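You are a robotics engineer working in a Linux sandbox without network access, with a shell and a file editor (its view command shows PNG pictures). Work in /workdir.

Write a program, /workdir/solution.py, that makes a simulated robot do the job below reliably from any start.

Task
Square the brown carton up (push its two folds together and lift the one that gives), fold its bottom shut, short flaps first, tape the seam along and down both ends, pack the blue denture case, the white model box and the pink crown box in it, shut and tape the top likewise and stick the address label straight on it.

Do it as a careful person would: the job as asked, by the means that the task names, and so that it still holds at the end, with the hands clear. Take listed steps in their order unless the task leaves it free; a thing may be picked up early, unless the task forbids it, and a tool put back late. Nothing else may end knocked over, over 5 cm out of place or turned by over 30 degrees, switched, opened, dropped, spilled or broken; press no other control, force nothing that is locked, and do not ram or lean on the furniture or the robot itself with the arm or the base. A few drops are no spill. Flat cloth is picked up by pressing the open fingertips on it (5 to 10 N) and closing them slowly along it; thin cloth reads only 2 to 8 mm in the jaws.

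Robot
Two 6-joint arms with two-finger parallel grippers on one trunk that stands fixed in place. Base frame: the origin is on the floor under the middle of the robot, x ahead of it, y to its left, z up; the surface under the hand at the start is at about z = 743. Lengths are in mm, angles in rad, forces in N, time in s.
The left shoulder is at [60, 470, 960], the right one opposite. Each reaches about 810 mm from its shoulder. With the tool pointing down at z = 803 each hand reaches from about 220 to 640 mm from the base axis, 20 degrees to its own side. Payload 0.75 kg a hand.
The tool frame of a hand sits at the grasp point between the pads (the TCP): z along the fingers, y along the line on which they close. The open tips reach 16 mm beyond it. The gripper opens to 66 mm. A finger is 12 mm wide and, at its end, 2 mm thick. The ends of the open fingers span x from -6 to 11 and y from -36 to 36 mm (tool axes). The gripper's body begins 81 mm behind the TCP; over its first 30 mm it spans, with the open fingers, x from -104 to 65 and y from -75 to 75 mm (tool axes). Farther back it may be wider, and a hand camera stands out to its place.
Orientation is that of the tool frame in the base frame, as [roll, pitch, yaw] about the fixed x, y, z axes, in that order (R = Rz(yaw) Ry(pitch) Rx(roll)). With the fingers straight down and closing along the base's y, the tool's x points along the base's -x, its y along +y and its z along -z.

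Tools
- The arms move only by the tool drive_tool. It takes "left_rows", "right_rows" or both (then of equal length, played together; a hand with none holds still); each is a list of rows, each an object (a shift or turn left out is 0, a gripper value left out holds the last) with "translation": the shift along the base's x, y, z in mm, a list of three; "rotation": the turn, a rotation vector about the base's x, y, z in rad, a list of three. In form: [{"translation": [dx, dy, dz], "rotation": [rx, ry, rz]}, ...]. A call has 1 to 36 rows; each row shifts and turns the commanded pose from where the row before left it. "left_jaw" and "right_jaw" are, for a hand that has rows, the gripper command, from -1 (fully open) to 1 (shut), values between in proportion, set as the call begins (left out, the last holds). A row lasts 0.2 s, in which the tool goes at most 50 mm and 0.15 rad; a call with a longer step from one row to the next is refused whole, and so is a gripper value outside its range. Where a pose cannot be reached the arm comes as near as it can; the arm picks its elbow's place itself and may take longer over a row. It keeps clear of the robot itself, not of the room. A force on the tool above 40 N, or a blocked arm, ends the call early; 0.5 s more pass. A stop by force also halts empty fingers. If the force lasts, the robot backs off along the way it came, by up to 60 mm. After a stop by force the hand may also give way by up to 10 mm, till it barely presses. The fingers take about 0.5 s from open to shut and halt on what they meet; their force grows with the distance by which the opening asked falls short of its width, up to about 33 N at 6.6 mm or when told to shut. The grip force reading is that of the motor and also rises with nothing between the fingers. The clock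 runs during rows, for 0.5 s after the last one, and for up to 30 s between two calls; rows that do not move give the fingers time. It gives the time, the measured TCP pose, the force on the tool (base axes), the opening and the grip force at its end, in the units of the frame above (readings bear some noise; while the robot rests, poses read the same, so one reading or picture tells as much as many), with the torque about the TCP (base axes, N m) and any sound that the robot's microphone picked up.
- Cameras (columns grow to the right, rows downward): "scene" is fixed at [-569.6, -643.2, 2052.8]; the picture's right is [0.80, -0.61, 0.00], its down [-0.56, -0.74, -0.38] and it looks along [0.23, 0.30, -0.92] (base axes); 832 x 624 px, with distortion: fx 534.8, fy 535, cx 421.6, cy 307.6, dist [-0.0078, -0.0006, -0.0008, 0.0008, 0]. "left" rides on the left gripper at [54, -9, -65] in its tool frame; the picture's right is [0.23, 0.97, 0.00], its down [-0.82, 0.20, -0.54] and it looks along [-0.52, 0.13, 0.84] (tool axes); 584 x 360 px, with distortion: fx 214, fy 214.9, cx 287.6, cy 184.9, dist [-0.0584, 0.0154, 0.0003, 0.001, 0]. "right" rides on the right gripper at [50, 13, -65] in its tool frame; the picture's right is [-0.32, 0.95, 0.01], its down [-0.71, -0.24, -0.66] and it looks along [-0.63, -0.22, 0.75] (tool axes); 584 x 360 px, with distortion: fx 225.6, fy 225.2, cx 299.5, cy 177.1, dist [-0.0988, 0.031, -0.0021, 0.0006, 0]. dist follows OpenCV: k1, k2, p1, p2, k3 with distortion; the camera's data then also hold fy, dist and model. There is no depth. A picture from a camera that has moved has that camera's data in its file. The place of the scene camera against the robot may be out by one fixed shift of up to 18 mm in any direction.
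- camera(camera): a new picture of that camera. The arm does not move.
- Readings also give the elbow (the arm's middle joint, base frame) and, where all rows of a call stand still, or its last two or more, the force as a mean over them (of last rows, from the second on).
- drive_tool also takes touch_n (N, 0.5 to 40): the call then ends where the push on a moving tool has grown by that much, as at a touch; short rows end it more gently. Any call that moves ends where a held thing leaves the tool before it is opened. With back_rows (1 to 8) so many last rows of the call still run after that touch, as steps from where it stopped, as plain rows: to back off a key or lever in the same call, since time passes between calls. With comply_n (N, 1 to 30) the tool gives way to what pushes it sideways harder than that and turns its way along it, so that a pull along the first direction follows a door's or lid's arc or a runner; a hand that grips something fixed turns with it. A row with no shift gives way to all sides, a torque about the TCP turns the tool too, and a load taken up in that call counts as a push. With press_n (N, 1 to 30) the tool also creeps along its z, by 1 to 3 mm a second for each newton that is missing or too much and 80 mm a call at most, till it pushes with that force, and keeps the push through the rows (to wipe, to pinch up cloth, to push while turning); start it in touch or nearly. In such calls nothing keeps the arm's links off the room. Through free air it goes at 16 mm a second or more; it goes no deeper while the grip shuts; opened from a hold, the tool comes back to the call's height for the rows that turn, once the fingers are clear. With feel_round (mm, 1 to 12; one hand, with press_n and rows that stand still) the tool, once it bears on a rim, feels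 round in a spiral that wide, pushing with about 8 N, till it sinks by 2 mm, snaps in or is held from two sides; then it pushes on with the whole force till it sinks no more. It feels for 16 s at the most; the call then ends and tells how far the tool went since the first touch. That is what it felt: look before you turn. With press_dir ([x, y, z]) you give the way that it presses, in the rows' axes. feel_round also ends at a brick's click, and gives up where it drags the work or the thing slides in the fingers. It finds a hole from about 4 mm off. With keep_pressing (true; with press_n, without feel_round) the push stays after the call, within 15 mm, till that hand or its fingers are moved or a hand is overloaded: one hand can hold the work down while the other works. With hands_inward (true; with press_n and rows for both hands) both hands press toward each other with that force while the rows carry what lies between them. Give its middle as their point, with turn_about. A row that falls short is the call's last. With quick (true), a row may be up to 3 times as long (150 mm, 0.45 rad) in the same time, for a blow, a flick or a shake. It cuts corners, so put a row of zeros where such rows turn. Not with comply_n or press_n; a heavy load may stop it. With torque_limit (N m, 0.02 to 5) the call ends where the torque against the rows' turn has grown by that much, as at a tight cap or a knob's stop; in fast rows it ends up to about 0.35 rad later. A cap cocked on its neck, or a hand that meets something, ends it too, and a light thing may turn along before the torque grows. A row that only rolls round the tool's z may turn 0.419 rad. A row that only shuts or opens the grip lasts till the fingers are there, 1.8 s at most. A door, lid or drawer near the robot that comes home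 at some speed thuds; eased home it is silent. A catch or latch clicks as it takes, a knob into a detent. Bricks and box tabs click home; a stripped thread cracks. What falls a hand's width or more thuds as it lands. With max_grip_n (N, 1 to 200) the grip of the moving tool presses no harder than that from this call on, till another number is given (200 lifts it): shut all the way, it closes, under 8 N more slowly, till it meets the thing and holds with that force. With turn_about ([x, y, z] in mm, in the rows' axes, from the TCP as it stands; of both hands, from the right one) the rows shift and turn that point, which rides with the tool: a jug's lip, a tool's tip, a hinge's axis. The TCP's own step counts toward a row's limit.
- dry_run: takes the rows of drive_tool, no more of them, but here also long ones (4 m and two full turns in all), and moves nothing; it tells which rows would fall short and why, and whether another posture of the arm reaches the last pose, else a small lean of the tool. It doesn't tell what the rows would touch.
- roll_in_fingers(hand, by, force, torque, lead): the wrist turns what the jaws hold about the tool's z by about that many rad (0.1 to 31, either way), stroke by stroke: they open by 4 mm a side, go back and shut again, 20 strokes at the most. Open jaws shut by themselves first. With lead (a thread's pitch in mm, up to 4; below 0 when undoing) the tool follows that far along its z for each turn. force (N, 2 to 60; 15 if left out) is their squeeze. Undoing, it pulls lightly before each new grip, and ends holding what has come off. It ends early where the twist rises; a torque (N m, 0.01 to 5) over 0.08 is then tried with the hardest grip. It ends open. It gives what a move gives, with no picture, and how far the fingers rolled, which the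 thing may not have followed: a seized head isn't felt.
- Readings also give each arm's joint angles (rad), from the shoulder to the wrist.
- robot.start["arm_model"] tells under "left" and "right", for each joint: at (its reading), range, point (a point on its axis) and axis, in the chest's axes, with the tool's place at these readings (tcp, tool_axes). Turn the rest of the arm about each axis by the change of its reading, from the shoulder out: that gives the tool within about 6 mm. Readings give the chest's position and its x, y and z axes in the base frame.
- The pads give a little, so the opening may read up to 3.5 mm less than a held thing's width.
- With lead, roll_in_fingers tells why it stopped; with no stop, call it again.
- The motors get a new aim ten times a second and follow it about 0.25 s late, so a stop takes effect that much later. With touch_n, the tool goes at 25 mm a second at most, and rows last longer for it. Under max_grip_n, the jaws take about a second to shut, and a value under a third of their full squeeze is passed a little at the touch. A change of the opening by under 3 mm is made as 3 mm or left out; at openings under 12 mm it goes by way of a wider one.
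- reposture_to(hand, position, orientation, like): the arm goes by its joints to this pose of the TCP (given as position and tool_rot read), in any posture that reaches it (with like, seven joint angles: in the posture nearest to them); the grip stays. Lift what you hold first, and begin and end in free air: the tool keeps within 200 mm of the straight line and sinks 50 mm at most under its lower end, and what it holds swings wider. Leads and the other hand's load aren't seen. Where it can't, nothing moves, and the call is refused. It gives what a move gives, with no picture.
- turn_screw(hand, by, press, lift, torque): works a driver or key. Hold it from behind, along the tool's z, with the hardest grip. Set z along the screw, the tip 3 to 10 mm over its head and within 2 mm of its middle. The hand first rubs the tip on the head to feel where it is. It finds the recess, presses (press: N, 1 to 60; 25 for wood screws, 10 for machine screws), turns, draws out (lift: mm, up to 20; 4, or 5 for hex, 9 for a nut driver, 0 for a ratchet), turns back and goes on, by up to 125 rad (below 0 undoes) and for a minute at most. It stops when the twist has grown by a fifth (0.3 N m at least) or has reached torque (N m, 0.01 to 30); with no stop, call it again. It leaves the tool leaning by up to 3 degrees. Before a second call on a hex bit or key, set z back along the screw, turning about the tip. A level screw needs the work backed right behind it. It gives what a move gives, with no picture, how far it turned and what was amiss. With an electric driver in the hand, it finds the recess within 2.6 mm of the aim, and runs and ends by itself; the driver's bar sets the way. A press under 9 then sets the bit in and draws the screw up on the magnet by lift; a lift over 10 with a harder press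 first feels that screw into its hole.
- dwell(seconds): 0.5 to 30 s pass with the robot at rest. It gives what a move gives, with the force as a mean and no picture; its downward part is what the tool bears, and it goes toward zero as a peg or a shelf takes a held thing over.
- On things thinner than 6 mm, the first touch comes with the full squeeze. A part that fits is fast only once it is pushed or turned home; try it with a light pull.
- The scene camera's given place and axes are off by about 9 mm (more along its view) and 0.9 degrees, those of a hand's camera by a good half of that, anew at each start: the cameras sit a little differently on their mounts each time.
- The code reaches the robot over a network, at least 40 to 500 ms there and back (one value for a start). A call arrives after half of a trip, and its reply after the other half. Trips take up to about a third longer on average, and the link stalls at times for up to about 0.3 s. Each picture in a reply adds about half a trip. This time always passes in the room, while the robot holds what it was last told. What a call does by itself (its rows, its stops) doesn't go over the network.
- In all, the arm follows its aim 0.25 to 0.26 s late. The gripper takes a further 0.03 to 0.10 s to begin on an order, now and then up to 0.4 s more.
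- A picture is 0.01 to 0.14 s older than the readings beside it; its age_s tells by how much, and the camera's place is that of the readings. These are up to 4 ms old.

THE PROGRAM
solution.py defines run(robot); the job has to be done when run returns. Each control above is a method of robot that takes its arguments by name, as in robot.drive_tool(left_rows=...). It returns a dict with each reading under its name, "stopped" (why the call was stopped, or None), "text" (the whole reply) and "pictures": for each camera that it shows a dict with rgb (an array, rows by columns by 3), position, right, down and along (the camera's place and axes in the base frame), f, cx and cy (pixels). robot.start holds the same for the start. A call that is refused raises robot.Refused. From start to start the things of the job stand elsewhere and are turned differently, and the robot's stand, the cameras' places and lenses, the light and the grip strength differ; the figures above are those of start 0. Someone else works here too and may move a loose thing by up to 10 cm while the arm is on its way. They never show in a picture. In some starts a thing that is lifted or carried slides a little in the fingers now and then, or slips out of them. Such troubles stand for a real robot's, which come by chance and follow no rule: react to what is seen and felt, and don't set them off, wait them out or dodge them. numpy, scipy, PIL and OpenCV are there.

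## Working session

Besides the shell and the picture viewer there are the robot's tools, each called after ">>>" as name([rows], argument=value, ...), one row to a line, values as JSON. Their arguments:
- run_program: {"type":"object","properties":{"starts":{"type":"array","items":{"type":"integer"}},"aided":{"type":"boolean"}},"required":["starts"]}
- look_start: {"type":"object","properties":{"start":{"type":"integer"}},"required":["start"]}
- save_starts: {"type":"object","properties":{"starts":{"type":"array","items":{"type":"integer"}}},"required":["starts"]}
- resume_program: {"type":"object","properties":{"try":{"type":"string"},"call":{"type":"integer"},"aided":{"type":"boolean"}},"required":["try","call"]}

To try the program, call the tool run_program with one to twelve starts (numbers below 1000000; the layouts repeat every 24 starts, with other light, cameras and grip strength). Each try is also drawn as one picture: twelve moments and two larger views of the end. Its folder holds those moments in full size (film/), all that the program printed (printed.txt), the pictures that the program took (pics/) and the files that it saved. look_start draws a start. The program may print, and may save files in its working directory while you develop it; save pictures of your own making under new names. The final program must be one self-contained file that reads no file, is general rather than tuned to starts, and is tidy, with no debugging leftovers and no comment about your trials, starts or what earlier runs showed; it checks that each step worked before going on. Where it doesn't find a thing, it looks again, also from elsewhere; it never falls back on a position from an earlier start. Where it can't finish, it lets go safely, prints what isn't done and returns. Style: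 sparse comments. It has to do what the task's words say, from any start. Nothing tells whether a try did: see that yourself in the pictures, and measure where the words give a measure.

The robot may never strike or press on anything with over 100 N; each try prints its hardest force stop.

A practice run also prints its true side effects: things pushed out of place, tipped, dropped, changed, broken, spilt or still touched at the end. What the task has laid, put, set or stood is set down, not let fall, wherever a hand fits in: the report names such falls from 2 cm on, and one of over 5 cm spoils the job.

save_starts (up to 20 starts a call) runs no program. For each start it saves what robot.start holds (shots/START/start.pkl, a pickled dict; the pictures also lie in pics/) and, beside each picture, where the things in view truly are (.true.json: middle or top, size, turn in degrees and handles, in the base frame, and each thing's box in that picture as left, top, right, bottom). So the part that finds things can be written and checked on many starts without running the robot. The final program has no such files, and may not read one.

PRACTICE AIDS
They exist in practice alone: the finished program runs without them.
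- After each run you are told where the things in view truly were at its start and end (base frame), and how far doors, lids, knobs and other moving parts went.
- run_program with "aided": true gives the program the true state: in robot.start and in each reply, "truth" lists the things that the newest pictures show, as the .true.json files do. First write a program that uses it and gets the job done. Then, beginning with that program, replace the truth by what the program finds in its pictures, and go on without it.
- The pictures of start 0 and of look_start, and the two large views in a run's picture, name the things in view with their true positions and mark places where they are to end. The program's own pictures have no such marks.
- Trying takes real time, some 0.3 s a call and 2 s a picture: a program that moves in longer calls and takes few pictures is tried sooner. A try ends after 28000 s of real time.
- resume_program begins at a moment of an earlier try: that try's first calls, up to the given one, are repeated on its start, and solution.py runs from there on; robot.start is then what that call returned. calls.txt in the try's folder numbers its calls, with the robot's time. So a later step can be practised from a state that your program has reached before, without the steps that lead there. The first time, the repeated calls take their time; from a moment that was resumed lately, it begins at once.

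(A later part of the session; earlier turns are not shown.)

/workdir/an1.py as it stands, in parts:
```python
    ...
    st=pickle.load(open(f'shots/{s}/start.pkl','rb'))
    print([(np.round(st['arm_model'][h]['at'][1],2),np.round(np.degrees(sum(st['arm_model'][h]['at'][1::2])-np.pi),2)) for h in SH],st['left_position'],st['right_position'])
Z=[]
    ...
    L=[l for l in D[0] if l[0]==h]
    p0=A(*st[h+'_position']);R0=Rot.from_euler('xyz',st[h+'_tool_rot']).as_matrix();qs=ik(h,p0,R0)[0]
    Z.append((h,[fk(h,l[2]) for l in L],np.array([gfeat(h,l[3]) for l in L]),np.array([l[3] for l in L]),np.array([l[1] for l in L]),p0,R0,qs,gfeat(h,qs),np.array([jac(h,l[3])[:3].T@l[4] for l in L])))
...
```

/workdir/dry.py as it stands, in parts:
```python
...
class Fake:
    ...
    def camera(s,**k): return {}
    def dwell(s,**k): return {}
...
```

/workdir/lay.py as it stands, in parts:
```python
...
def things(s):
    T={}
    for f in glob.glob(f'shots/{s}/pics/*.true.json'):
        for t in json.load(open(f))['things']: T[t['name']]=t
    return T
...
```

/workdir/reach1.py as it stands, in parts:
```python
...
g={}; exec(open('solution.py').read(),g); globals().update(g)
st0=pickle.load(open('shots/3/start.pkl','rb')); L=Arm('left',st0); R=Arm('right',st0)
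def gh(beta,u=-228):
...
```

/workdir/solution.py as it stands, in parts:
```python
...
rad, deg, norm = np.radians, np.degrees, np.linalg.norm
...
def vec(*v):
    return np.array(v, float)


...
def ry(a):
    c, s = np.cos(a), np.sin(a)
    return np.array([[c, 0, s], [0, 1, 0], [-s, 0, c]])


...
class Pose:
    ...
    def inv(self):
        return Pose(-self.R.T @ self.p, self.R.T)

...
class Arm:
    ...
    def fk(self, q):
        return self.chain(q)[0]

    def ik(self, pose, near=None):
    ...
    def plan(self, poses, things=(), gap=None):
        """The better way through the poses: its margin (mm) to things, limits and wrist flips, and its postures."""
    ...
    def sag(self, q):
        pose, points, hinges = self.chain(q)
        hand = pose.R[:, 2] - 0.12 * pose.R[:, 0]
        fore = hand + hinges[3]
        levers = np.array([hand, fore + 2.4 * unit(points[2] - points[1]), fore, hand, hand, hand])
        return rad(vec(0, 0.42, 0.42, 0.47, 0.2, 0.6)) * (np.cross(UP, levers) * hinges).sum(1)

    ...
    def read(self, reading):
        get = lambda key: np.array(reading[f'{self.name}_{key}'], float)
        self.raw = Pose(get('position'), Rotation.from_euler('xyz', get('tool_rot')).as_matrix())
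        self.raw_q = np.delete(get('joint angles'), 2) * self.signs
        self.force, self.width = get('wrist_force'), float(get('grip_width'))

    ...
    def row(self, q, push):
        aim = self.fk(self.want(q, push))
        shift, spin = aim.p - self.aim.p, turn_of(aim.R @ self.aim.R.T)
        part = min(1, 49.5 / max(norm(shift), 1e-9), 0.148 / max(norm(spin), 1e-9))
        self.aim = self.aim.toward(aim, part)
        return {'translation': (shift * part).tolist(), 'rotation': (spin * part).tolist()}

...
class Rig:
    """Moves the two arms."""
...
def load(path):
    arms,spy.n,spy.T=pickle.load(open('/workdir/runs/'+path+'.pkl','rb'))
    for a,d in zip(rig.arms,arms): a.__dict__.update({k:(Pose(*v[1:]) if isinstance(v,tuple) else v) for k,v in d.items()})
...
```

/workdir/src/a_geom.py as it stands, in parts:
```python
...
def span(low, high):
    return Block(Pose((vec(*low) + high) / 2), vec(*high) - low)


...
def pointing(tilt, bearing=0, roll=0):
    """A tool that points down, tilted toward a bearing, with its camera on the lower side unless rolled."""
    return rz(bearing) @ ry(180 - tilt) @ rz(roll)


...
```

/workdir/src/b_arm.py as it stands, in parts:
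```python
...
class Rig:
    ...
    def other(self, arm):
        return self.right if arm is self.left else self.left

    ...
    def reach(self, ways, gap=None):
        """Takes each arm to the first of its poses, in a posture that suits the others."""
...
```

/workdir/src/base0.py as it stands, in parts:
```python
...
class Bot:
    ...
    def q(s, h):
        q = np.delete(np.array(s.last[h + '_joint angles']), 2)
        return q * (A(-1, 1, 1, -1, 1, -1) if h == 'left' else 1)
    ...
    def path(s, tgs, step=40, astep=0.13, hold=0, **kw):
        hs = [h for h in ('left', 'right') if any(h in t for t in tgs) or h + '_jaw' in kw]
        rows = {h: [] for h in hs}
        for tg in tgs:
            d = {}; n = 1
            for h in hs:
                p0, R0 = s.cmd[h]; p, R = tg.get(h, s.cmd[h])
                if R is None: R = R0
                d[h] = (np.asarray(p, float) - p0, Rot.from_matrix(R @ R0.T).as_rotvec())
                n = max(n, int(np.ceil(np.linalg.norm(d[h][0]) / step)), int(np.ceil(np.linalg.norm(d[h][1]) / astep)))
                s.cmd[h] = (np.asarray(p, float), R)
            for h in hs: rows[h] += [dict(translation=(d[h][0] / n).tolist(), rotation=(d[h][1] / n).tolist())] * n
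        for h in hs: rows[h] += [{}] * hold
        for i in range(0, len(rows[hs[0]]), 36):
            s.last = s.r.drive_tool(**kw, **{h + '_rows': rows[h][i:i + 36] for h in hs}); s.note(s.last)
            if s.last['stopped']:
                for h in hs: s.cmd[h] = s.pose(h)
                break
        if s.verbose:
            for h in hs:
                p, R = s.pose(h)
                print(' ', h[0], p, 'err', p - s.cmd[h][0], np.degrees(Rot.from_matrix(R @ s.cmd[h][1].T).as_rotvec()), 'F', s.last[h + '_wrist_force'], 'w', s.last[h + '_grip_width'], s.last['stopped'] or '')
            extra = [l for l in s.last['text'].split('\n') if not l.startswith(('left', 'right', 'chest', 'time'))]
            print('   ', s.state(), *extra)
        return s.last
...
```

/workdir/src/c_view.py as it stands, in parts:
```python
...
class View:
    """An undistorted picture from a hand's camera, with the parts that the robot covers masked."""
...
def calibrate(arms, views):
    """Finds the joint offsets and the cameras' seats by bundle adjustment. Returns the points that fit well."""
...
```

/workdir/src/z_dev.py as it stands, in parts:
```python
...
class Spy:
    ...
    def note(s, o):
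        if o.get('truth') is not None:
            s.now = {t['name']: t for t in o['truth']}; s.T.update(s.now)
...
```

```bash
cd /workdir && cat exp/h3.py; for e in e9 e10 e15 e22; do echo "#### $e"; cat exp/$e.py; done
```

```text
def setup(robot,s=3,C=None):
    global rig,L,R,spy
    spy=Spy(robot); rig=Rig(spy); L,R=rig.arms
    for a,o in zip(rig.arms,OFFS[s]): a.offset=rad(o); a.goal_q=a.q
RL=lambda t:axes([sind(t),0,-cosd(t)],[-1,0,0]); RR=lambda t:axes([-sind(t),0,-cosd(t)],[-1,0,0])
eL=vec(2.5,-2,16); eR=vec(2.5,2,16)
C=Pose((384,-32,741),rz(rad(-72)))
PL=lambda x,z,t=12: C@tip_at((x,0,z+1.1),RL(t),eL)
PR=lambda x,z,t=12: C@tip_at((x,0,z+2.4),RR(t),eR)
ang=lambda: spy.T['brown carton left wall']['now']
def st(tag=''): print(spy.n,tag,(C.inv()@L.tip).round(),(C.inv()@R.tip).round(),(C.R.T@R.force).round(),' '.join(w for w in spy.state().split() if not w.endswith('=0') and w[:2] not in('kw','rw')))
def save(name):
    pickle.dump(([{k:(('P',v.p,v.R) if isinstance(v,Pose) else v) for k,v in a.__dict__.items()} for a in rig.arms],spy.n,spy.T),open(name+'.pkl','wb')); print('saved',name,'at call',spy.n)
def load(path):
    arms,spy.n,spy.T=pickle.load(open('/workdir/runs/'+path+'.pkl','rb'))
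    for a,d in zip(rig.arms,arms): a.__dict__.update({k:(Pose(*v[1:]) if isinstance(v,tuple) else v) for k,v in d.items()})
AL=lambda t:axes([sind(t),0,-cosd(t)],[0,1,0]); AR=lambda t:axes([-sind(t),0,-cosd(t)],[0,-1,0])
LEAD=vec(-2,0,16)
QL=lambda x,z,t=20,y=0: C@tip_at((x,y,z+1.1),AL(t),LEAD)
QR=lambda x,z,t=20,y=0: C@tip_at((x,y,z+2.2),AR(t),LEAD)
def refit():
    global C
    t=spy.T['brown carton']; C=Pose((*t['centre'][:2],741),rz(rad(t['yaw'])))
Z0={}
def free(): return {L:0*UP,R:0*UP}
def pop():
    rig.swing({L:L.ik(QL(-110,120))[0],R:R.ik(QR(250,120))[0]},gaps={L:30,R:30})
    snap(rig,'left')
    for zr in (7.6,8.6,6.6,9.6):
        refit()
        rig.move({L:QL(-108,15),R:QR(248,20)},pushes=free(),hold=2)
        rig.move({L:QL(-106,2.5),R:QR(246,zr)},step=5);rig.settle(L,R,within=.6,tries=3)
        rig.move({L:QL(-99,2.5),R:QR(239,zr)},step=2)
        rig.play({},pushes={L:C.R[:,0]*17-UP*2,R:-C.R[:,0]*15},hold=3)
        rig.move({R:QR(239,zr+20)},step=5); st('lift')
        if ang()>4: return
        rig.move({R:QR(239,zr+1)},step=5)
        rig.play({},pushes=free(),hold=3)
    raise Failed('pop')
TZ=741
def boxpose():
    T=spy.T; g=lambda n:vec(*T['brown carton '+n]['centre'])
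    l,r,b=g('left wall'),g('right wall'),g('back wall'); c=(l+r)/2; x=unit(r-l)
    z=-vec(*T['brown carton left wall']['axis']); z=unit(np.cross(x,c-b))
    return Pose(c,np.column_stack([x,np.cross(z,x),z]))
def clamp(B,side,c,s,al,out=0,xs=1):
    s=B.R@s; n=B.R[:,0]*side
    z=-(n*cosd(al)+s*sind(al)); x=(-s*cosd(al)+n*sind(al))*xs
    return tip_at(B@(vec(side*(104+out+5*abs(sind(al))),0,0)+c),axes(z,np.cross(z,x)),vec(3,0,16))
def roll(B0,Phi,to,c,s,al0,low,xs=(1,1),F=7):
    H=lambda B,al,out=0:{L:clamp(B,-1,c,s,al,out,xs[0]),R:clamp(B,1,c,s,al,out,xs[1])}
    up0=(B0.R@s)[2]
    way=[]
    for t,lift in [(0,15)]+[(t,20) for t in np.linspace(0,1,int(abs(Phi)/15)+1)[1:]]+[(1,0)]:
        Rb=B0.R@rx(rad(Phi*t)); p=B0.p+t*(vec(*to,0)-B0.p)
        p[2]=TZ+1.5+lift-min((Rb@vec(0,y,z))[2] for y in(-74,74) for z in(low,115.5))
        way.append(H(Pose(p,Rb),al0*np.clip((Rb@s)[2]/up0,-1,1)))
    rig.swing({a:a.plan([p.shifted(UP*110),p]+[w[a] for w in way])[1][0] for a,p in H(B0,al0,25).items()},gaps={L:60,R:60})
    rig.move(H(B0,al0,15)); rig.move(H(B0,al0),step=5)
    rig.play({},pushes={L:B0.R[:,0]*F,R:-B0.R[:,0]*F},hold=3); st('clamp');qerr()
    for ws in (way[:2],way[2:5],way[5:-1]):
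        rig.move({a:[w[a] for w in ws] for a in (L,R)},step=15); st('r')
    rig.move(way[-1],step=6); st('down')
    B1=Pose(p,Rb); al=al0*np.clip((Rb@s)[2]/up0,-1,1)
    rig.play({},pushes=free(),hold=2)
    rig.move({a:[p,p.shifted(UP*150)] for a,p in H(B1,al,25).items()}); st('free')
    return B1
def lookat(arm,p,target):
    z=unit(vec(*target)-p); side=unit(np.cross(UP,z))
    Rl=axes(z,side)@ry(rad(20)); rig.swing({arm:arm.plan([Pose(p,Rl)])[1][0]},gaps={arm:66}); snap(rig,arm.name)
def stand():
    B=boxpose(); x=B.R[:,0]*(1 if B.R[1,0]<0 else -1)
    return Pose(B.p+UP*45.5,rz(np.arctan2(x[1],x[0])))

def qerr(): print('qerr',*[deg(a.q-a.goal_q).round() for a in rig.arms])
def stand():
    T=spy.T; g=lambda n:vec(*T['brown carton '+n]['centre'])
    l,r=g('left wall'),g('right wall'); x=r-l
    return Pose((l+r)/2+UP*45.5,rz(np.arctan2(x[1],x[0])))
def fl(S,side,psi,r=45,t=25,off=0,half=100,y=0):
    p=vec(side*(half-r*sind(psi)+(9+off)*cosd(psi)),y*side,r*cosd(psi)+(9+off)*sind(psi)+1.5)
    return S@tip_at(p,(AL if side<0 else AR)(t),vec(3,0,12))
def both(f): return {L:f(-1),R:f(1)}
def sf(tag): print(spy.n,tag,(C.R.T@L.force).round()[::2],(C.R.T@R.force).round()[::2],(R.pose.p-R.goal.p).round(),' '.join(w for w in spy.state().split() if not w.endswith('=0') and w[:2] not in('kw','rw')))
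def fl(S,side,psi,r=48,off=0,half=100,skew=0,tmin=30):
    t=np.clip(108-psi*1.0,tmin,82)
    corner=vec(3+5*np.clip((t+psi-90)/4,-1,1),0,16)
    p=vec(side*(-r*sind(psi)+(4+off)*cosd(psi)),0,r*cosd(psi)+(4+off)*sind(psi)+1.5)
    return S@Pose((side*half,0,0),rz(rad(skew)))@tip_at(p,(AL if side<0 else AR)(t),corner)
def lf(S,side,psi,r=50,off=0,t=42):
    corner=vec(3+5*np.clip((t+psi-90)/4,-1,1),0,16)
    p=vec(side*(70-r*sind(psi)+(4+off)*cosd(psi)),0,r*cosd(psi)+(4+off)*sind(psi)+1.5)
    return S@Pose(R=rz(rad(-90)))@tip_at(p,(AL if side<0 else AR)(t),corner)
def pinch(S,e,s,psi,t=50,x=60,r=42,back=0):
    f=vec(0,-s*sind(psi),cosd(psi)); z=-(e*EX*sind(t)+f*cosd(t)); xx=e*EX*cosd(t)-f*sind(t)
    return (S@tip_at(vec(e*x,s*72,0)+r*f,axes(z,np.cross(z,xx)))).ahead(-back)
def strad(S,e,s,phi,y,z,t=50,x=55,back=0):
    f=vec(0,-s*sind(phi),cosd(phi)); zz=-(e*EX*sind(t)+f*cosd(t)); xx=e*EX*cosd(t)-f*sind(t)
    return (S@tip_at(vec(e*x,s*y,z),axes(zz,np.cross(zz,xx)))).ahead(-back)
def gunhold(beta=10,u=-190,w=-3,k=-1):
    z=vec(sind(beta),0,-cosd(beta)); x=k*vec(cosd(beta),0,sind(beta))
    return Pose((u,36,w),axes(z,np.cross(z,x)))
GH=gunhold()
def guntruth():
    t=spy.T['red tape gun']; return Pose(t['centre'],rz(rad(t['yaw'])))@Pose((143,-53,0))
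def gunat(S,x,z,psi,y=0):
    u=vec(sind(psi),0,-cosd(psi)); return S@Pose((x,y,z),np.column_stack([u,np.cross(EY,u),EY]))
def gs(tag,S):
    g=R.pose@GH.inv(); t=spy.T['red tape gun']
    print(spy.n,tag,(S.inv()@g.p).round(),'F',(S.R.T@R.force).round(),'w',R.width,'slip',(g.inv()@vec(*t['centre'])-vec(-143,53,0)).round(),(g.inv()@vec(*t['handles'][0])-vec(-236,36,0)).round(),[(n,t.get('centre'),t.get('size')) for n,t in spy.now.items() if 'tape' in n and 'gun' not in n])
def takegun(G=Pose((449,-366,770),rz(rad(13)))@Pose((143,-53,0))):
    P=G@GH
    rig.swing({R:R.plan([P.shifted(UP*90),P])[1][0]},gaps={R:46})
    rig.move({R:P.shifted(UP*30)}); rig.settle(R); rig.move({R:P},step=10); rig.settle(R); snap(rig,'right')
    rig.jaws({R:0},hold=4); gs('grip',G)
    rig.move({R:P.shifted(UP*120)},step=15,pushes={R:UP*3},hold=2); gs('lift',G)
def takegun(G=Pose((449,-366,770),rz(rad(13)))@Pose((143,-53,0)),tilt=18):
    global GH
    GH=gunhold(5,-236,9); P=G@GH
    rig.swing({R:R.plan([P.shifted(UP*90),P])[1][0]},gaps={R:46})
    rig.move({R:P.shifted(UP*30)}); rig.settle(R); rig.move({R:P},step=10); rig.settle(R); snap(rig,'right')
    rig.jaws({R:0},hold=4); gs('grip',G)
    for a in (20,45,70):
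        rig.move({R:G@Pose((-236+a*1.5,36,9+240*sind(a)),gunhold(5+(tilt-5)*a/70).R)},step=20,pushes={R:UP*3}); gb(a)
    rig.move({R:R.goal.shifted(UP*60)},step=15,pushes={R:UP*4.5},hold=3); gb('hang'); snap(rig,'right')
def gb(tag):
    t=spy.T['red tape gun']; c=R.pose.inv()@vec(*t['centre']); h=R.pose.inv()@vec(*t['handles'][0])
    b=deg(np.arctan2(c[2]-h[2],h[0]-c[0])); print(spy.n,tag,'beta %.0f'%b,'c',c.round(),'h',h.round(),'F',R.force.round(),'w',R.width,t['tilt']); return b
def gunfit():
    global GH
    t=spy.T['red tape gun']; c=R.pose.inv()@vec(*t['centre']); h=R.pose.inv()@vec(*t['handles'][0])
    g=gunhold(deg(np.arctan2(c[2]-h[2],h[0]-c[0]))); GH=Pose(vec(-236,36,0)-g.R@h,g.R)
def sp(S,e,s,psi,r=45,off=0,t=40,x=0,gap=14,az=0):
    y=72-r*sind(psi)+(2+off)*cosd(psi)+(gap/2+2)*min(1,2.5*cosd(psi)); z=r*cosd(psi)+(2+off)*sind(psi)
    return S@tip_at(vec(e*x,s*y,z),rz(rad(-e*az))@(AL if e<0 else AR)(t),vec(8,0,16))
def shut(S):
    ys={-1:7,1:53}
    F=lambda psi,off=0,tmin=30:both(lambda e:fl(S@Pose((0,ys[e],0)),e,psi,off=off,tmin=tmin if e<0 else 45))
    n=lambda psi,f:both(lambda e:S.R@vec(-e*cosd(psi),0,-sind(psi))*f)
    P=lambda phi,back=0:strad(S,1,1,phi,72-2*sind(phi),2*cosd(phi),t=45,x=56,back=back)
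    N=lambda psi,off=0,up=0:sp(S,-1,-1,psi,r=57-psi/9,off=off,x=25,t=28).shifted(UP*up)
    K=lambda psi,off=0,up=0:sp(S,1,1,psi,r=57-psi/9,off=off,x=25,t=28,az=50).shifted(UP*up)
    later={L:[N(0,20,60),N(0),N(90)],R:[P(0),P(25),P(50)]}
    rig.swing({a:a.plan([F(0,25)[a].shifted(UP*70)]+[F(p)[a] for p in range(0,91,15)]+later[a])[1][0] for a in (L,R)},gaps={L:36,R:66})
    rig.move(F(0,20)); rig.settle(L,R); rig.move(F(0),step=6); sf('touch')
    for psi in (25,50,70,95):
        rig.move(F(psi),step=6,spin=.08,pushes=n(psi,3))
    sf('short')
    rig.move({R:P(0)},step=8,gaps={R:20},pushes={R:-UP*3}); rig.jaws({R:0}); sf('pinch')
    rig.move({R:P(25)},spin=.07); sf(25); rig.move({R:P(50)},spin=.07); sf(50)
    rig.move({L:[L.goal.shifted(UP*90),N(0,20,50)]},gaps={L:14},pushes={L:0*UP}); rig.move({L:N(0,15)}); sf('by')
    for psi in (30,60,90):
        rig.move({L:N(psi)},step=7,pushes={L:S.R@vec(0,cosd(psi),-sind(psi))*(3 if psi<90 else 8)}); sf(psi)
    rig.jaws({R:16},hold=2); rig.move({R:[P(50,70),K(20,20,60)]},pushes={R:0*UP}); sf('out')
    rig.move({R:K(20,15)})
    for psi in (40,65,90):
        rig.move({R:K(psi)},step=7,pushes={R:S.R@vec(0,-cosd(psi),-sind(psi))*(3 if psi<90 else 6)}); sf(psi)

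def sf(tag): print(spy.n,tag,*[(C.R.T@(a.pose.p-a.goal.p)).round() for a in (L,R)],' '.join(w for w in spy.state().split() if not w.endswith('=0') and w[:2] not in('kw','rw')))
def shove(a,pose,n,f,most=9):
    rig.move({a:pose},step=7,pushes={a:n*f})
    for _ in range(3):
        lag=(a.goal.p-a.pose.p)@n
        if abs(lag)<3: break
        soft=(a.fk(a.goal_q+a.give(a.goal_q,n)).p-a.goal.p)@n
        f=np.clip(f+.8*lag/soft,0,most); rig.play({},pushes={a:n*f},hold=1)
    return f
def shut(S):
    ys={-1:5,1:53}
    F=lambda psi,off=0,tmin=30:both(lambda e:fl(S@Pose((0,ys[e],0)),e,psi,off=off,tmin=tmin if e<0 else 45))
    n=lambda psi,f:both(lambda e:S.R@vec(-e*cosd(psi),0,-sind(psi))*f)
    S0=S
    P=lambda phi,back=0:strad(S0,1,1,phi,72-2*sind(phi),2*cosd(phi),t=45,x=56,back=back)
    N=lambda psi,off=0,up=0:sp(S,-1,-1,psi,r=57-psi/9,off=off,x=25,t=28).shifted(UP*up)
    K=lambda psi,off=0,up=0:sp(S,1,1,psi,r=57-psi/9,off=off,x=25,t=28,az=50).shifted(UP*up)
    later={L:[N(0,20,60),N(0),N(90)],R:[P(0),P(25),P(50)]}
    rig.swing({a:a.plan([F(0,25)[a].shifted(UP*70)]+[F(p)[a] for p in range(0,91,15)]+later[a])[1][0] for a in (L,R)},gaps={L:36,R:66})
    rig.move(F(0,20)); rig.settle(L,R); rig.move(F(0),step=6); sf('touch')
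    for psi in (25,50,70,95):
        rig.move(F(psi),step=6,spin=.08,pushes=n(psi,3))
    sf('short')
    rig.move({R:P(0)},step=8,gaps={R:20,L:12},pushes={R:-UP*3}); rig.jaws({R:0}); sf('pinch')
    rig.move({R:P(35)},spin=.07); sf(35)
    rig.move({L:[L.goal.shifted(UP*90),N(0,20,50)],R:P(50)},gaps={L:14},pushes={L:0*UP}); S=stand(); rig.move({L:N(0,15)}); sf('by')
    f=3.5
    for psi in (25,50,72):
        f=shove(L,N(psi),S.R@vec(0,cosd(psi),-sind(psi)),f); sf((psi,round(f,1)))
    rig.move({L:N(90)},step=7,pushes={L:-UP*9}); sf(90)
    rig.jaws({R:16},hold=2); rig.move({R:[P(50,70),K(20,20,60)]},pushes={R:0*UP}); sf('out'); S=stand()
    rig.move({R:K(20,15)}); f=3.5
    for psi in (35,55,75):
        f=shove(R,K(psi),S.R@vec(0,-cosd(psi),-sind(psi)),f); sf((psi,round(f,1)))
    rig.move({R:K(90)},step=7,pushes={R:-UP*9}); sf(90)
def shove2(poses,ns,f,most=10):
    rig.move(poses,step=7,pushes={a:ns[a]*f for a in ns})
    for _ in range(3):
        lag=sum((a.goal.p-a.pose.p)@ns[a] for a in ns)
        if abs(lag)<6: break
        soft=sum((a.fk(a.goal_q+a.give(a.goal_q,n)).p-a.goal.p)@n for a,n in ns.items())
        f=float(np.clip(f+.8*lag/soft,0,most)); rig.play({},pushes={a:ns[a]*f for a in ns},hold=1)
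    return f
def longs(k=1):
    S=stand()
    P=lambda phi,back=0,dy=0:both(lambda e:strad(S,e,k*e,phi,72-dy-2*sind(phi),2*cosd(phi),t=50,x=58,back=back))
    N=lambda psi,off=0,up=0:both(lambda e:sp(S,e,k*e,psi,r=57-psi/9,off=off,x=18,t=40,az=45 if e>0 else 0).shifted(UP*up))
    rig.swing({a:a.plan([P(0)[a].shifted(UP*100),P(0)[a],P(20)[a],P(40)[a],P(62)[a]])[1][0] for a in (L,R)},gaps={L:30,R:30})
    rig.move({a:p.shifted(UP*80) for a,p in P(0,8,3).items()}); rig.settle(L,R); rig.move({a:p.shifted(UP*24) for a,p in P(0,10,3).items()},step=12); sf('in')
    rig.move(P(0,0,3),step=8,pushes={L:-UP*3,R:-UP*3}); sf('down')
    rig.move(P(0),gaps={L:0,R:0},hold=3); sf('pinch')
    for phi in (30,62):
        rig.move(P(phi),spin=.07); sf(phi)
    rig.jaws({L:22,R:22},hold=2); rig.move({a:[P(45,15)[a],P(35,75)[a]] for a in (L,R)},pushes=free()); sf('out'); S=stand()
    rig.swing({a:a.plan([N(25,20,50)[a],N(25)[a],N(90)[a]])[1][0] for a in (L,R)},gaps={L:14,R:14})
    rig.move(N(25,15)); sf('by'); f=4
    for psi in (40,60,80,90):
        f=shove2(N(psi),both(lambda e:S.R@vec(0,-k*e*cosd(psi),-sind(psi))),f+.7); sf((psi,round(f,1)))
    rig.move({a:N(60) [a].shifted(UP*70) for a in (L,R)},pushes=free(),step=15,hold=2); sf('off')
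def longs():
    S=stand()
    P=lambda phi,back=0,dy=0,r=4:both(lambda e:strad(S,e,e,phi,72-dy-r*sind(phi),r*cosd(phi),t=47,x=66,back=back))
    N=lambda psi,off=0,up=0:both(lambda e:sp(S,e,-e,psi,r=55-psi/7,off=off,x=20,t=40,az=10 if e>0 else 0).shifted(UP*up))
    rig.swing({a:a.plan([P(0)[a].shifted(UP*100),P(0)[a],P(20)[a],P(48)[a]])[1][0] for a in (L,R)},gaps={L:30,R:30})
    rig.move({a:p.shifted(UP*80) for a,p in P(0,6,3).items()}); rig.settle(L,R); rig.move({a:p.shifted(UP*18) for a,p in P(0,7,3).items()},step=12)
    rig.move(P(0,0,3),step=8,pushes={L:-UP*4,R:-UP*4}); sf('down')
    rig.move(P(0),gaps={L:0,R:0},hold=3)
    for phi in (30,48):
        rig.move(P(phi),spin=.07); sf(phi)
    rig.move(P(22),pushes=free()); sf('back')
    rig.jaws({L:20,R:20},hold=2); rig.move(P(22,10,0,100),step=20); sf('out'); S=stand()
    rig.swing({a:a.plan([N(20,25,60)[a],N(25)[a],N(90)[a]])[1][0] for a in (L,R)},gaps={L:14,R:14}); save('a')
    rig.move(N(20,15)); sf('by'); f=4
    for psi in (35,55,75,88):
        f=shove2(N(psi),both(lambda e:S.R@vec(0,e*cosd(psi),-sind(psi))),f+.7); sf((psi,round(f,1)))
    rig.move({a:N(60) [a].shifted(UP*70) for a in (L,R)},pushes=free(),step=15,hold=2); sf('off')
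GUN=vec((0,0,14,15),(0,0,-14,15),(-35,18,0,30),*[(-107+30*cosd(a),60+30*sind(a),0,29) for a in range(0,360,60)],(-180,36,0,18),(-210,36,0,18))
def palm(S,x,y,z,az=40,t=58):
    d=vec(sind(az),cosd(az),0); zz=d*sind(t)-UP*cosd(t); xx=d*cosd(t)+UP*sind(t)
    return S@tip_at(vec(x,y,z+2),axes(zz,np.cross(zz,xx)),vec(-3,0,16))
def probe(S,pts,f,tag='',**k):
    out=[]
    for p in pts:
        spy.heard=[]; rig.move({R:gunat(S,*p)@GH},step=6,pushes={R:S.R@vec(f[0],0,f[1]+4.5)},**k)
        g=S.inv()@(R.pose@GH.inv()).p; out.append('(%d,%d,%d)%s'%(g[0],g[2],p[2],'+'.join(spy.heard)))
    print(spy.n,tag,*out)
def gunway(S,pts):
    g=R.goal@GH.inv(); way=[]
    for p in pts:
        h=gunat(S,*p); n=int(norm(turn_of(h.R@g.R.T))/.09)+1
        way+=[g.toward(h,(i+1)/n)@GH for i in range(n)]; g=h
    return way
def roller():
    t=spy.T['red tape gun']; g=R.pose@GH.inv(); c,h=g.inv()@vec(*t['centre']),g.inv()@vec(*t['handles'][0])
    a=np.arctan2(*(c-h)[1::-1])-np.arctan2(17,93); p=c+rz(a)@vec(143,-53,0); p[2]=c[2]+(c-h)[2]*143/93
    return g@p,deg(a)
def probe(S,pts,f,tag='',step=8,**k):
    out=[]
    for p in pts:
        spy.heard=[]; w=gunway(S,[p]); rig.move({R:w},step=step if len(w)<2 else 25,pushes={R:S.R@vec(f[0],0,f[1]+4.5)},**k)
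        g=S.inv()@(R.pose@GH.inv()).p; out.append('(%d,%d,%d)%s'%(g[0],g[2],p[2],'+'.join(spy.heard)))
    snap(rig,'right'); p,a=roller()
    print(spy.n,tag,*out,'true',(S.inv()@p).round(),'%.0f'%a)
def regrip():
    global GH
    p,a=roller(); g=R.pose@GH.inv(); new=Pose(p,g.R@rz(rad(a))); GH=new.inv()@R.pose
G3=Pose((449,-366,770),rz(rad(13)))@Pose((143,-53,0))
def gunarc(G,a,t=None):
    t=5+20*a/65 if t is None else t
    return G@tip_at((10-246*cosd(a)+24*sind(a),36,-28+246*sind(a)+24*cosd(a)),gunhold(t).R,vec(0,0,13))
def laygun(G=G3):
    rig.move({R:gunarc(G,72).shifted(UP*40)}); rig.settle(R)
    rig.move({R:gunarc(G,72)},step=8,pushes={R:UP*3})
    rig.move({R:[gunarc(G,a) for a in range(66,-1,-6)]},step=20,pushes={R:UP*1},hold=2)
    rig.jaws({R:46}); rig.move({R:R.goal.shifted(UP*80)},pushes={R:0*UP}); snap(rig,'right'); t=spy.T['red tape gun']; print('laid',t['centre'],t['yaw'],t['tilt'],spy.heard); R.load=np.zeros((0,4))
def drag(A,S,S1,at,out,f=8,t=12):
    H=lambda S,z:S@Pose((*at,z+2),rz(rad(out+180)))@tip_at((0,0,0),AL(t),vec(8,0,16))
    way=[H(S.toward(S1,k),0) for k in np.linspace(0,1,13)]
    rig.swing({A:A.plan([H(S,50)]+way)[1][0]},gaps={A:66})
    rig.move({A:H(S,10)}); rig.settle(A); rig.move({A:way[0]},step=5,pushes={A:-UP*f},hold=2)
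    rig.move({A:way[1:]},step=15,hold=2); print((A.pose.p-A.goal.p).round(),deg(turn_of(A.pose.R@A.goal.R.T)).round())
    rig.move({A:H(S1,50)},pushes={A:0*UP},step=15); snap(rig,A.name,'scene'); S=stand(); print('want',S1.p,deg(S1.yaw),'got',S.p,deg(S.yaw)); sf('')
    return S1 if 'dry' in os.environ.get('D','') else S
#### e9
def run(robot):
    setup(robot); pop()
    fold=lambda th,sh,t=20,d=0:QR(sh+100+(140+d)*cosd(th),3+(140+d)*sind(th),t)
    for th,sh,tl,F in ((20,0,20,5),(35,15,20,4),(50,40,25,3),(65,75,33,3),(85,120,47,2.5)):
        d=C.R@unit([200+140*cosd(th),0,140*sind(th)])*F
        rig.move({R:fold(th,sh),L:QL(-100+sh,max(2.5,10*sind(tl)-2),tl)},step=10,pushes={L:d*[1,1,0],R:-d}); st(th)
    push=lambda th,N,T:C.R@(vec(-cosd(th),0,-sind(th))*N+vec(-sind(th),0,cosd(th))*T)
    rig.play({},pushes={R:push(88,10,2)},hold=3);st()
    rig.move({L:QL(-115+sh,12,47)},step=5,pushes={L:0*UP});st('off')
    rig.move({L:[QL(-150+sh,150,50),QL(-330+sh,200,50)]});st('off')
    snap(rig,'left');save('a')
    for th,N in ((100,9),(115,7),(135,4)):
        rig.move({R:fold(th,sh)},step=10,pushes={R:push(th,N,2.5)});st(th)
    save('b')
    for th,N,T in ((150,2,3),(168,1,3),(150,2,2),(120,3,1.5),(105,3,1),(90,3,0)):
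        rig.move({R:fold(th,sh)},step=10,pushes={R:push(th,N,T)});st(th)
    rig.move({R:R.goal.ahead(-20)},step=5,pushes=free());st()
    rig.move({R:R.goal.ahead(-40)});st()
    spy.dwell(seconds=20);rig.play({},hold=1,pushes=free());st()
    save('c')
#### e10
def run(robot):
    setup(robot); load('015_start3/c')
    lookat(L,vec(330,150,1000),(430,-100,800))
    B=boxpose(); print(B.p,B.R.round(2).tolist())
    roll(B,-90,(420,-70),vec(0,-38,0),unit([0,-1,-1]),12,-115.5,(1,1),4)
    lookat(L,vec(370,130,1060),(420,-70,850)); st(); save('a')
    if spy.T['brown carton']['tilt']<80: return
    S=stand(); print(S.p,deg(S.yaw))
    def fl(side,psi,r=45,t=25,off=0):
        p=vec(side*(100-r*sind(psi)+(4+off)*cosd(psi)),0,r*cosd(psi)+(4+off)*sind(psi)+1.5)
        return S@tip_at(p,(AL if side<0 else AR)(t),vec(3,0,12)).shifted(5*vec(side*cosd(psi),0,sind(psi)))
    for arm,side in((R,1),(L,-1)):
        rig.swing({arm:arm.plan([fl(side,0,110,35,25),fl(side,0,45,35,25),fl(side,135,45,15)])[1][0]},gaps={arm:20})
        rig.move({arm:fl(side,0,45,35,15)})
        for top in ((90,112,135) if side>0 else (150,)):
            rig.move({arm:[fl(side,p,45,35-p/7) for p in np.linspace(20,top,7)]},step=12); st(top); print(arm.force.round())
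            rig.move({arm:[fl(side,p,45,35-p/7,3) for p in np.linspace(top,10,5)]},step=15); st('rel')
        rig.move({arm:fl(side,0,130,35,40)})
    lookat(L,vec(370,130,1060),(420,-70,850)); st(); save('b')
#### e15
def run(robot):
    setup(robot); load('024_start3/a')
    S=stand(); sk=ang()-90
    rig.swing({a:a.plan([fl(S,s,0,60,30),fl(S,s,0),fl(S,s,45),fl(S,s,90),fl(S,s,135)])[1][0] for a,s in((L,-1),(R,1))},gaps={L:62,R:62})
    rig.move(both(lambda s:fl(S,s,0,48,10,skew=sk)))
    rig.move(both(lambda s:fl(S,s,0,skew=sk)),step=5)
    P=lambda psi,F:both(lambda s:-S.R@vec(s*cosd(psi),0,sind(psi))*F)
    now=0
    for top in (20,45,80,105,135):
        for mid in (now+5,top):
            rig.move(both(lambda s:[fl(S,s,p) for p in np.linspace(now,mid,int(mid-now)//15+2)[1:]]),step=8,pushes=P(mid,3)); now=mid
        sf(top)
        if top<45: continue
        rig.move(both(lambda s:[fl(S,s,p,48,3) for p in np.linspace(top,top/3,5)]),step=12,pushes=free()); sf('rel')
        now=spy.T['brown carton left bottom flap']['now']
        rig.move(both(lambda s:[fl(S,s,p) for p in np.linspace(top/3,now,3)]),step=12)
    rig.move(both(lambda s:[fl(S,s,60,48,20),fl(S,s,40,100,60)]))
    lookat(L,vec(370,110,1060),(420,-70,880)); sf(''); save('a')
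#### e22
def run(robot):
    setup(robot); load('026_start3/a')
    longs(); S=stand(); print(S.p,deg(S.yaw))
    rig.jaws({L:66,R:66}); snap(rig,'left'); save('b')
```

View /workdir/start0/pics/000_scene.png

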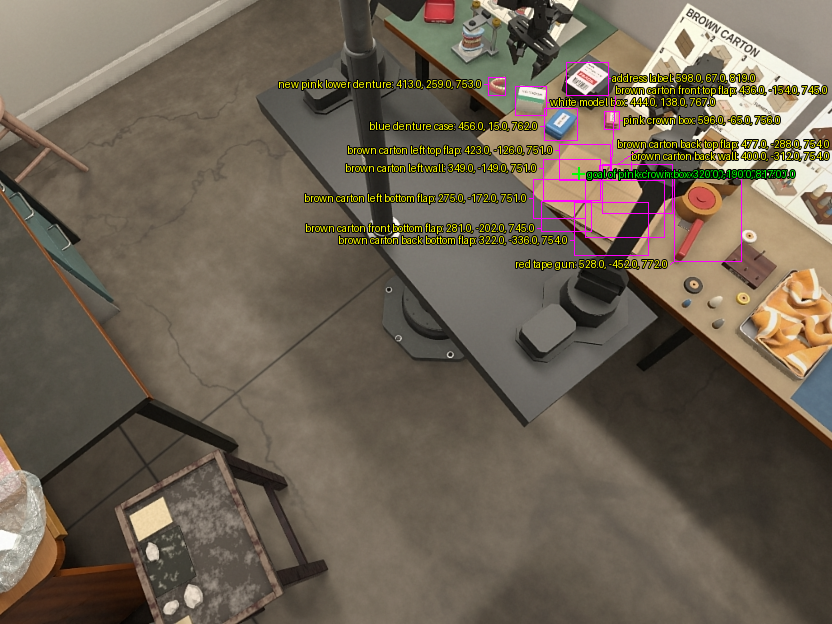

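```bash
cd /workdir && cat >> src/z_dev.py <<'E'
class Pk(pickle.Pickler):
    def persistent_id(s, o):
        if isinstance(o, type) and globals().get(o.__name__) is o and o is not Rotation: return o.__name__
        if isinstance(o, Spy): return '@robot'
class Un(pickle.Unpickler):
    def persistent_load(s, n): return globals().get('spy') if n == '@robot' else globals()[n]
def dump(o, name):
    with open(name, 'wb') as f: Pk(f, 4).dump(o)
def undump(name): return Un(open(name, 'rb')).load()
E
cat > mk.sh <<'E'
#!/bin/sh
# mk.sh [exp]: builds solution.py from src/[a-y]_*.py (+ dev harness and an experiment)
cd /workdir; cat src/[a-y]_*.py > solution.py
[ -n "$1" ] && cat src/z_dev.py exp/$1.py >> solution.py
python3 -m py_compile solution.py
E
cat > env.py <<'E'
import glob as _g
for _f in sorted(_g.glob('/workdir/src/[a-z]_*.py')): exec(compile(open(_f).read(),_f,'exec'))
E
ls src; cat > exp/s1.py <<'E'
SURVEY = ((330, 400, 1040, 0, 0, 0), (300, 260, 1000, 10, 0, -50), (290, 130, 1060, 5, -10, 0), (330, 20, 1020, 20, -50, -25),
          (420, 130, 1050, 15, -85, 0), (440, 300, 1060, 25, -85, 30), (330, 230, 1060, 55, -45, 100), (350, 40, 1080, 65, -35, 150),
          (340, 280, 1060, 65, -10, 160))
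def survey_pose(arm,x,y,z,tilt,bearing,roll): return Pose((x,y*arm.side,z),pointing(tilt,bearing*arm.side,roll*arm.side))
def run(robot):
    global spy
    spy=Spy(robot); rig=Rig(spy)
    rig.things['bench']=[span((0,-900,0),(1000,900,900)),span((570,-900,0),(1000,900,1030))]
    views=[View(rig,a,robot.start['pictures'][a.name]) for a in rig.arms]
    park={a:a.plan([survey_pose(a,300,480,1060,0,0,0)])[1][0] for a in rig.arms}
    for arm in rig.arms:
        rig.go(rig.other(arm),park[rig.other(arm)])
        for s in SURVEY:
            rig.reach({arm:[survey_pose(arm,*s)]})
            rig.note(spy.dwell(seconds=.5),[])
            views.append(View(rig,arm,spy.camera(camera=arm.name)['pictures'][arm.name]))
    dump((rig,views,spy.T),'views.pkl')
    t=time.process_time(); P=calibrate(rig.arms,views)
    print(len(P),'cpu %.1f'%(time.process_time()-t),'calls',spy.n,*[deg(a.offset).round(2).tolist() for a in rig.arms])
E
python3 - <<'E'
exec(open('env.py').read()); exec(open('exp/s1.py').read())
class F: start=pickle.load(open('shots/3/start.pkl','rb'))
rig=Rig(F); th=[span((0,-900,0),(1000,900,900)),span((570,-900,0),(1000,900,1030))]
a=rig.left
for s in SURVEY:
    m,t=a.plan([survey_pose(a,*s)],th); a.goal_q=t[0]; P=a.fk(t[0]); c=P@CAMERA; d=P.R@ry(-18)[:,2]
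    print(round(m),deg(t[0]).round(),c.round(),(c+d*(740-c[2])/d[2]).round())
E
```

```text
a_geom.py
b_arm.py
base0.py
c_view.py
z_dev.py
27 [-15. -15. 110.   0.  85. -15.] [ 278.  400. 1105.] [397. 400. 740.]
27 [-46. -11. 114.   8.  70. -98.] [ 256.  220. 1058.] [383. 304. 740.]
27 [-58.   8.  81.   4.  88. -48.] [ 233.  140. 1120.] [392. 112. 740.]
27 [-60.  20.  73.   4.  68. -36.] [ 270.   57. 1065.] [465. -93. 740.]
27 [-39.  20.  66. -11.  84.  46.] [ 414.  197. 1099.] [434. -36. 740.]
27 [-13.   4.  88. -24.  80. 105.] [ 460.  370. 1100.] [413.  55. 740.]
27 [-39. -29. 134. -14.  21. 117.] [ 332.  300. 1105.] [ 526. -160.  740.]
27 [-67.   2. 106.  71.  30.  67.] [ 332.   84. 1148.] [ 665. -268.  740.]
27 [-57. -29. 140.  75.  44.  65.] [ 305.  304. 1132.] [723. 167. 740.]
```

```bash
cd /workdir && python3 - <<'E'
s=open('exp/s1.py').read()
s=s.replace("(330, 230, 1060, 55, -45, 100), (350, 40, 1080, 65, -35, 150),\n          (340, 280, 1060, 65, -10, 160))","(400, 180, 1040, 50, -90, 170), (350, 20, 1060, 45, -25, 150),\n          (340, 260, 1050, 45, -10, 160))")
open('exp/s1.py','w').write(s)
exec(open('env.py').read()); exec(s)
class F: start=pickle.load(open('shots/3/start.pkl','rb'))
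rig=Rig(F); th=[span((0,-900,0),(1000,900,900)),span((570,-900,0),(1000,900,1030))]
a=rig.left
for s in SURVEY[5:]:
    m,t=a.plan([survey_pose(a,*s)],th); a.goal_q=t[0]; P=a.fk(t[0]); c=P@CAMERA; d=P.R@ry(-18)[:,2]
    print(round(m),deg(t[0]).round(),c.round(),(c+d*(740-c[2])/d[2]).round())
E
./mk.sh s1
cat > dry.py <<'E'
"""kinematic dry run of solution.py against an ideal robot: dry.py [start]"""
import pickle,sys,os,numpy as np,time
from scipy.spatial.transform import Rotation
os.chdir('/tmp')
g={}; exec(compile(open('/workdir/solution.py').read(),'/workdir/solution.py','exec'),g)
class Fake:
    class Refused(Exception): pass
    def __init__(s,n):
        s.start=pickle.load(open(f'/workdir/shots/{n}/start.pkl','rb')); s.o=dict(s.start,stopped=None,text='')
        s.arms=g['Rig'](s).arms; s.rows=0
    def put(s,a,q):
        a.raw_q=q; a.raw=a.fk(q); s.o[a.name+'_position']=a.raw.p; s.o[a.name+'_tool_rot']=Rotation.from_matrix(a.raw.R).as_euler('xyz'); s.o[a.name+'_joint angles']=np.insert(q*a.signs,2,0)
    def drive_tool(s,**k):
        for a in s.arms:
            for r in k.get(a.name+'_rows',[]):
                a.aim=g['Pose'](a.aim.p+r['translation'],g['turn'](r['rotation'])@a.aim.R); q=a.ik(a.aim,a.raw_q); s.put(a,q+a.sag(q))
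            if a.name+'_jaw' in k: s.o[a.name+'_grip_width']=33*(1-k[a.name+'_jaw'])
        s.rows+=max(len(k.get(n+'_rows',[])) for n in('left','right'))+2.5
        return s.o
    def reposture_to(s,hand,position,orientation,like):
        a=s.arms[hand=='right']; q=np.delete(like,2)*a.signs; a.aim=a.fk(q); s.put(a,q+a.sag(q)); s.rows+=8; return s.o
    def camera(s,**k): return s.o
    def dwell(s,**k): return s.o
f=Fake(int((sys.argv+[3])[1])); t=time.time()
try: g['run'](f)
finally: print('sim %.0f s, cpu %.1f'%(f.rows*.2,time.time()-t))
E
python3 dry.py 2>&1 | tail -8
```

```text
27 [-13.   4.  88. -24.  80. 105.] [ 460.  370. 1100.] [413.  55. 740.]
27 [ -22.    4.  103.  -53.   63. -101.] [ 409.  197. 1121.] [385. -44. 740.]
27 [ -67.   13.   84. -143.  -53.  -87.] [ 348.   50. 1138.] [ 520. -109.  740.]
27 [ -53.  -22.  126. -140.  -48.  -83.] [ 332.  279. 1131.] [528. 197. 740.]
  File "/workdir/solution.py", line 659, in run
    views.append(View(rig,arm,spy.camera(camera=arm.name)['pictures'][arm.name]))
                 ~~~~^^^^^^^^^^^^^^^^^^^^^^^^^^^^^^^^^^^^^^^^^^^^^^^^^^^^^^^^^^^
  File "/workdir/solution.py", line 498, in __init__
    cv2.fillConvexPoly(self.clear, cv2.convexHull(pixels[depth > 8].astype(np.int32)), 0)
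    ~~~~~~~~~~~~~~~~~~^^^^^^^^^^^^^^^^^^^^^^^^^^^^^^^^^^^^^^^^^^^^^^^^^^^^^^^^^^^^^^^^^^^
cv2.error: OpenCV(4.12.0) /io/opencv/modules/imgproc/src/drawing.cpp:2404: error: (-215:Assertion failed) points.checkVector(2, CV_32S) >= 0 in function 'fillConvexPoly'
```

```bash
cd /workdir && python3 - <<'E'
s=open('dry.py').read()
s=s.replace("    def camera(s,**k): return s.o\n","""    def camera(s,camera):
        a=s.arms[camera=='right']; p=dict(s.start['pictures'][camera]); D=a.raw@s.first[camera].inv()
        p['position']=D@p['position']
        for k in('right','down','along'): p[k]=D.R@p[k]
        return {'pictures':{camera:p}}
""").replace("s.rows=0\n","s.rows=0; s.first={a.name:a.raw for a in s.arms}\n")
open('dry.py','w').write(s)
E
python3 dry.py 2>&1 | tail -4; python3 dry.py 7 2>&1 | head -1
```

```text
                             ~~~~~~~~~^^^^^^^^^^^^^^^^
  File "/workdir/solution.py", line 554, in calibrate
    raise Failed('the pictures share too little to calibrate the arms')
Failed: the pictures share too little to calibrate the arms
sim 82 s, cpu 3.3
```

>>> run_program(starts=[3], aided=true)

```text
start 3: the program ran to its end; ended at 111 s after 62 calls; force stops 0; side effects: none; picture: runs/062_start3/film.png
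truly, at the start (base frame, mm): brown carton middle [384.0, -32.0, 743.0], turned -72.0 degrees; blue denture case middle [373.0, 136.0, 761.0], turned 132.0 degrees; brown carton inside top [347.0, -44.0, 815.0], turned -72.0 degrees; white model box middle [559.0, 181.0, 765.0], turned -59.0 degrees; pink crown box middle [458.0, 172.0, 754.0], turned 147.0 degrees; address label middle [696.0, 163.0, 816.0], turned -87.0 degrees; brown carton back bottom flap middle [351.0, -190.0, 752.0], turned to 0.0 degrees (shut 90.0, open 0.0); brown carton front bottom flap middle [307.0, -57.0, 743.0], turned to 0.0 degrees (shut 90.0, open 0.0); brown carton left bottom flap middle [301.0, -28.0, 749.0], turned to 0.0 degrees (shut 90.0, open 0.0); brown carton back wall middle [428.0, -164.0, 752.0], turned to 178.0 degrees (shut 90.0, open 0.0); brown carton left wall middle [375.0, -3.0, 749.0], turned to 2.0 degrees (shut 90.0, open 0.0); brown carton right bottom flap middle [365.0, -217.0, 745.0], turned to -0.0 degrees (shut 90.0, open 0.0); brown carton left top flap middle [448.0, 21.0, 749.0], turned to 0.0 degrees (shut 90.0, open 0.0); brown carton right wall middle [438.0, -193.0, 745.0], turned to 2.0 degrees (shut 90.0, open 0.0); brown carton back top flap middle [506.0, -139.0, 752.0], turned to 0.0 degrees (shut 90.0, open 0.0); brown carton front top flap middle [461.0, -6.0, 743.0], turned to 0.0 degrees (shut 90.0, open 0.0)
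truly, at the end (base frame, mm): brown carton middle [384.0, -32.0, 743.0], turned -72.0 degrees; blue denture case middle [373.0, 136.0, 761.0], turned 132.0 degrees; brown carton inside top [347.0, -44.0, 815.0], turned -72.0 degrees; white model box middle [559.0, 181.0, 765.0], turned -59.0 degrees; pink crown box middle [458.0, 172.0, 754.0], turned 147.0 degrees; address label middle [696.0, 163.0, 816.0], turned -87.0 degrees; brown carton back bottom flap middle [351.0, -190.0, 752.0], turned to 0.0 degrees (shut 90.0, open 0.0); brown carton right bottom flap middle [365.0, -217.0, 745.0], turned to -0.0 degrees (shut 90.0, open 0.0); brown carton back wall middle [428.0, -164.0, 752.0], turned to 178.0 degrees (shut 90.0, open 0.0); brown carton right wall middle [438.0, -193.0, 745.0], turned to 2.0 degrees (shut 90.0, open 0.0); red tape gun middle [449.0, -366.0, 770.0], turned 13.0 degrees; blue upper cast middle [569.0, 527.0, 833.0], turned -91.0 degrees; brown carton right top flap middle [511.0, -169.0, 745.0], turned to -0.0 degrees (shut 90.0, open 0.0); brown carton back top flap middle [506.0, -139.0, 752.0], turned to 0.0 degrees (shut 90.0, open 0.0); brown carton front bottom flap middle [307.0, -57.0, 743.0], turned to 0.0 degrees (shut 90.0, open 0.0); pink upper denture middle [564.0, 527.0, 808.0], turned -90.0 degrees
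truly, parts that move: brown carton back bottom flap turns from 90 (shut) to 0 (open) degrees: 0 at the start, 0 to 0 on the way, 0 at the end; brown carton front bottom flap turns from 90 (shut) to 0 (open) degrees: 0 at the start, 0 to 0 on the way, 0 at the end; brown carton left bottom flap turns from 90 (shut) to 0 (open) degrees: 0 at the start, 0 to 0 on the way, 0 at the end; brown carton back wall turns from 90 (shut) to 0 (open) degrees: 178 at the start, 178 to 178 on the way, 178 at the end; brown carton left wall turns from 90 (shut) to 0 (open) degrees: 2 at the start, 2 to 2 on the way, 2 at the end; brown carton right bottom flap turns from 90 (shut) to 0 (open) degrees: -0 at the start, -0 to -0 on the way, -0 at the end; brown carton left top flap turns from 90 (shut) to 0 (open) degrees: 0 at the start, 0 to 0 on the way, 0 at the end; brown carton right wall turns from 90 (shut) to 0 (open) degrees: 2 at the start, 2 to 2 on the way, 2 at the end
326 cpu 7.4 calls 62 [-0.36, -0.22, -0.03, -0.45, -1.35, -0.85] [0.11, -0.06, -0.15, -1.9, 1.29, 3.35]
```

```bash
cd /workdir && cat >> env.py <<'E'
def sheet(ims,cols,scale=1,out='/workdir/v/a.png'):
    ims=[cv2.resize(i,None,fx=scale,fy=scale,interpolation=cv2.INTER_AREA if scale<1 else cv2.INTER_CUBIC) for i in ims]
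    h=max(i.shape[0] for i in ims)+2; w=max(i.shape[1] for i in ims)+2
    M=np.zeros((h*((len(ims)-1)//cols+1),w*cols,3),np.uint8)
    for k,i in enumerate(ims): M[k//cols*h:k//cols*h+i.shape[0],k%cols*w:k%cols*w+i.shape[1]]=i
    cv2.imwrite(out,M[...,::-1])
E
python3 - <<'E'
exec(open('env.py').read())
rig,views,T=undump('runs/062_start3/views.pkl')
sheet([(v.rgb*np.where(v.clear[...,None],1,vec(1,.5,.5))+(1-v.clear[...,None])*vec(50,0,0)).clip(0,255).astype(np.uint8)[::-1,::-1] for v in views],4,.6)
E
cat runs/062_start3/log.txt
```

```text
(no output)
```

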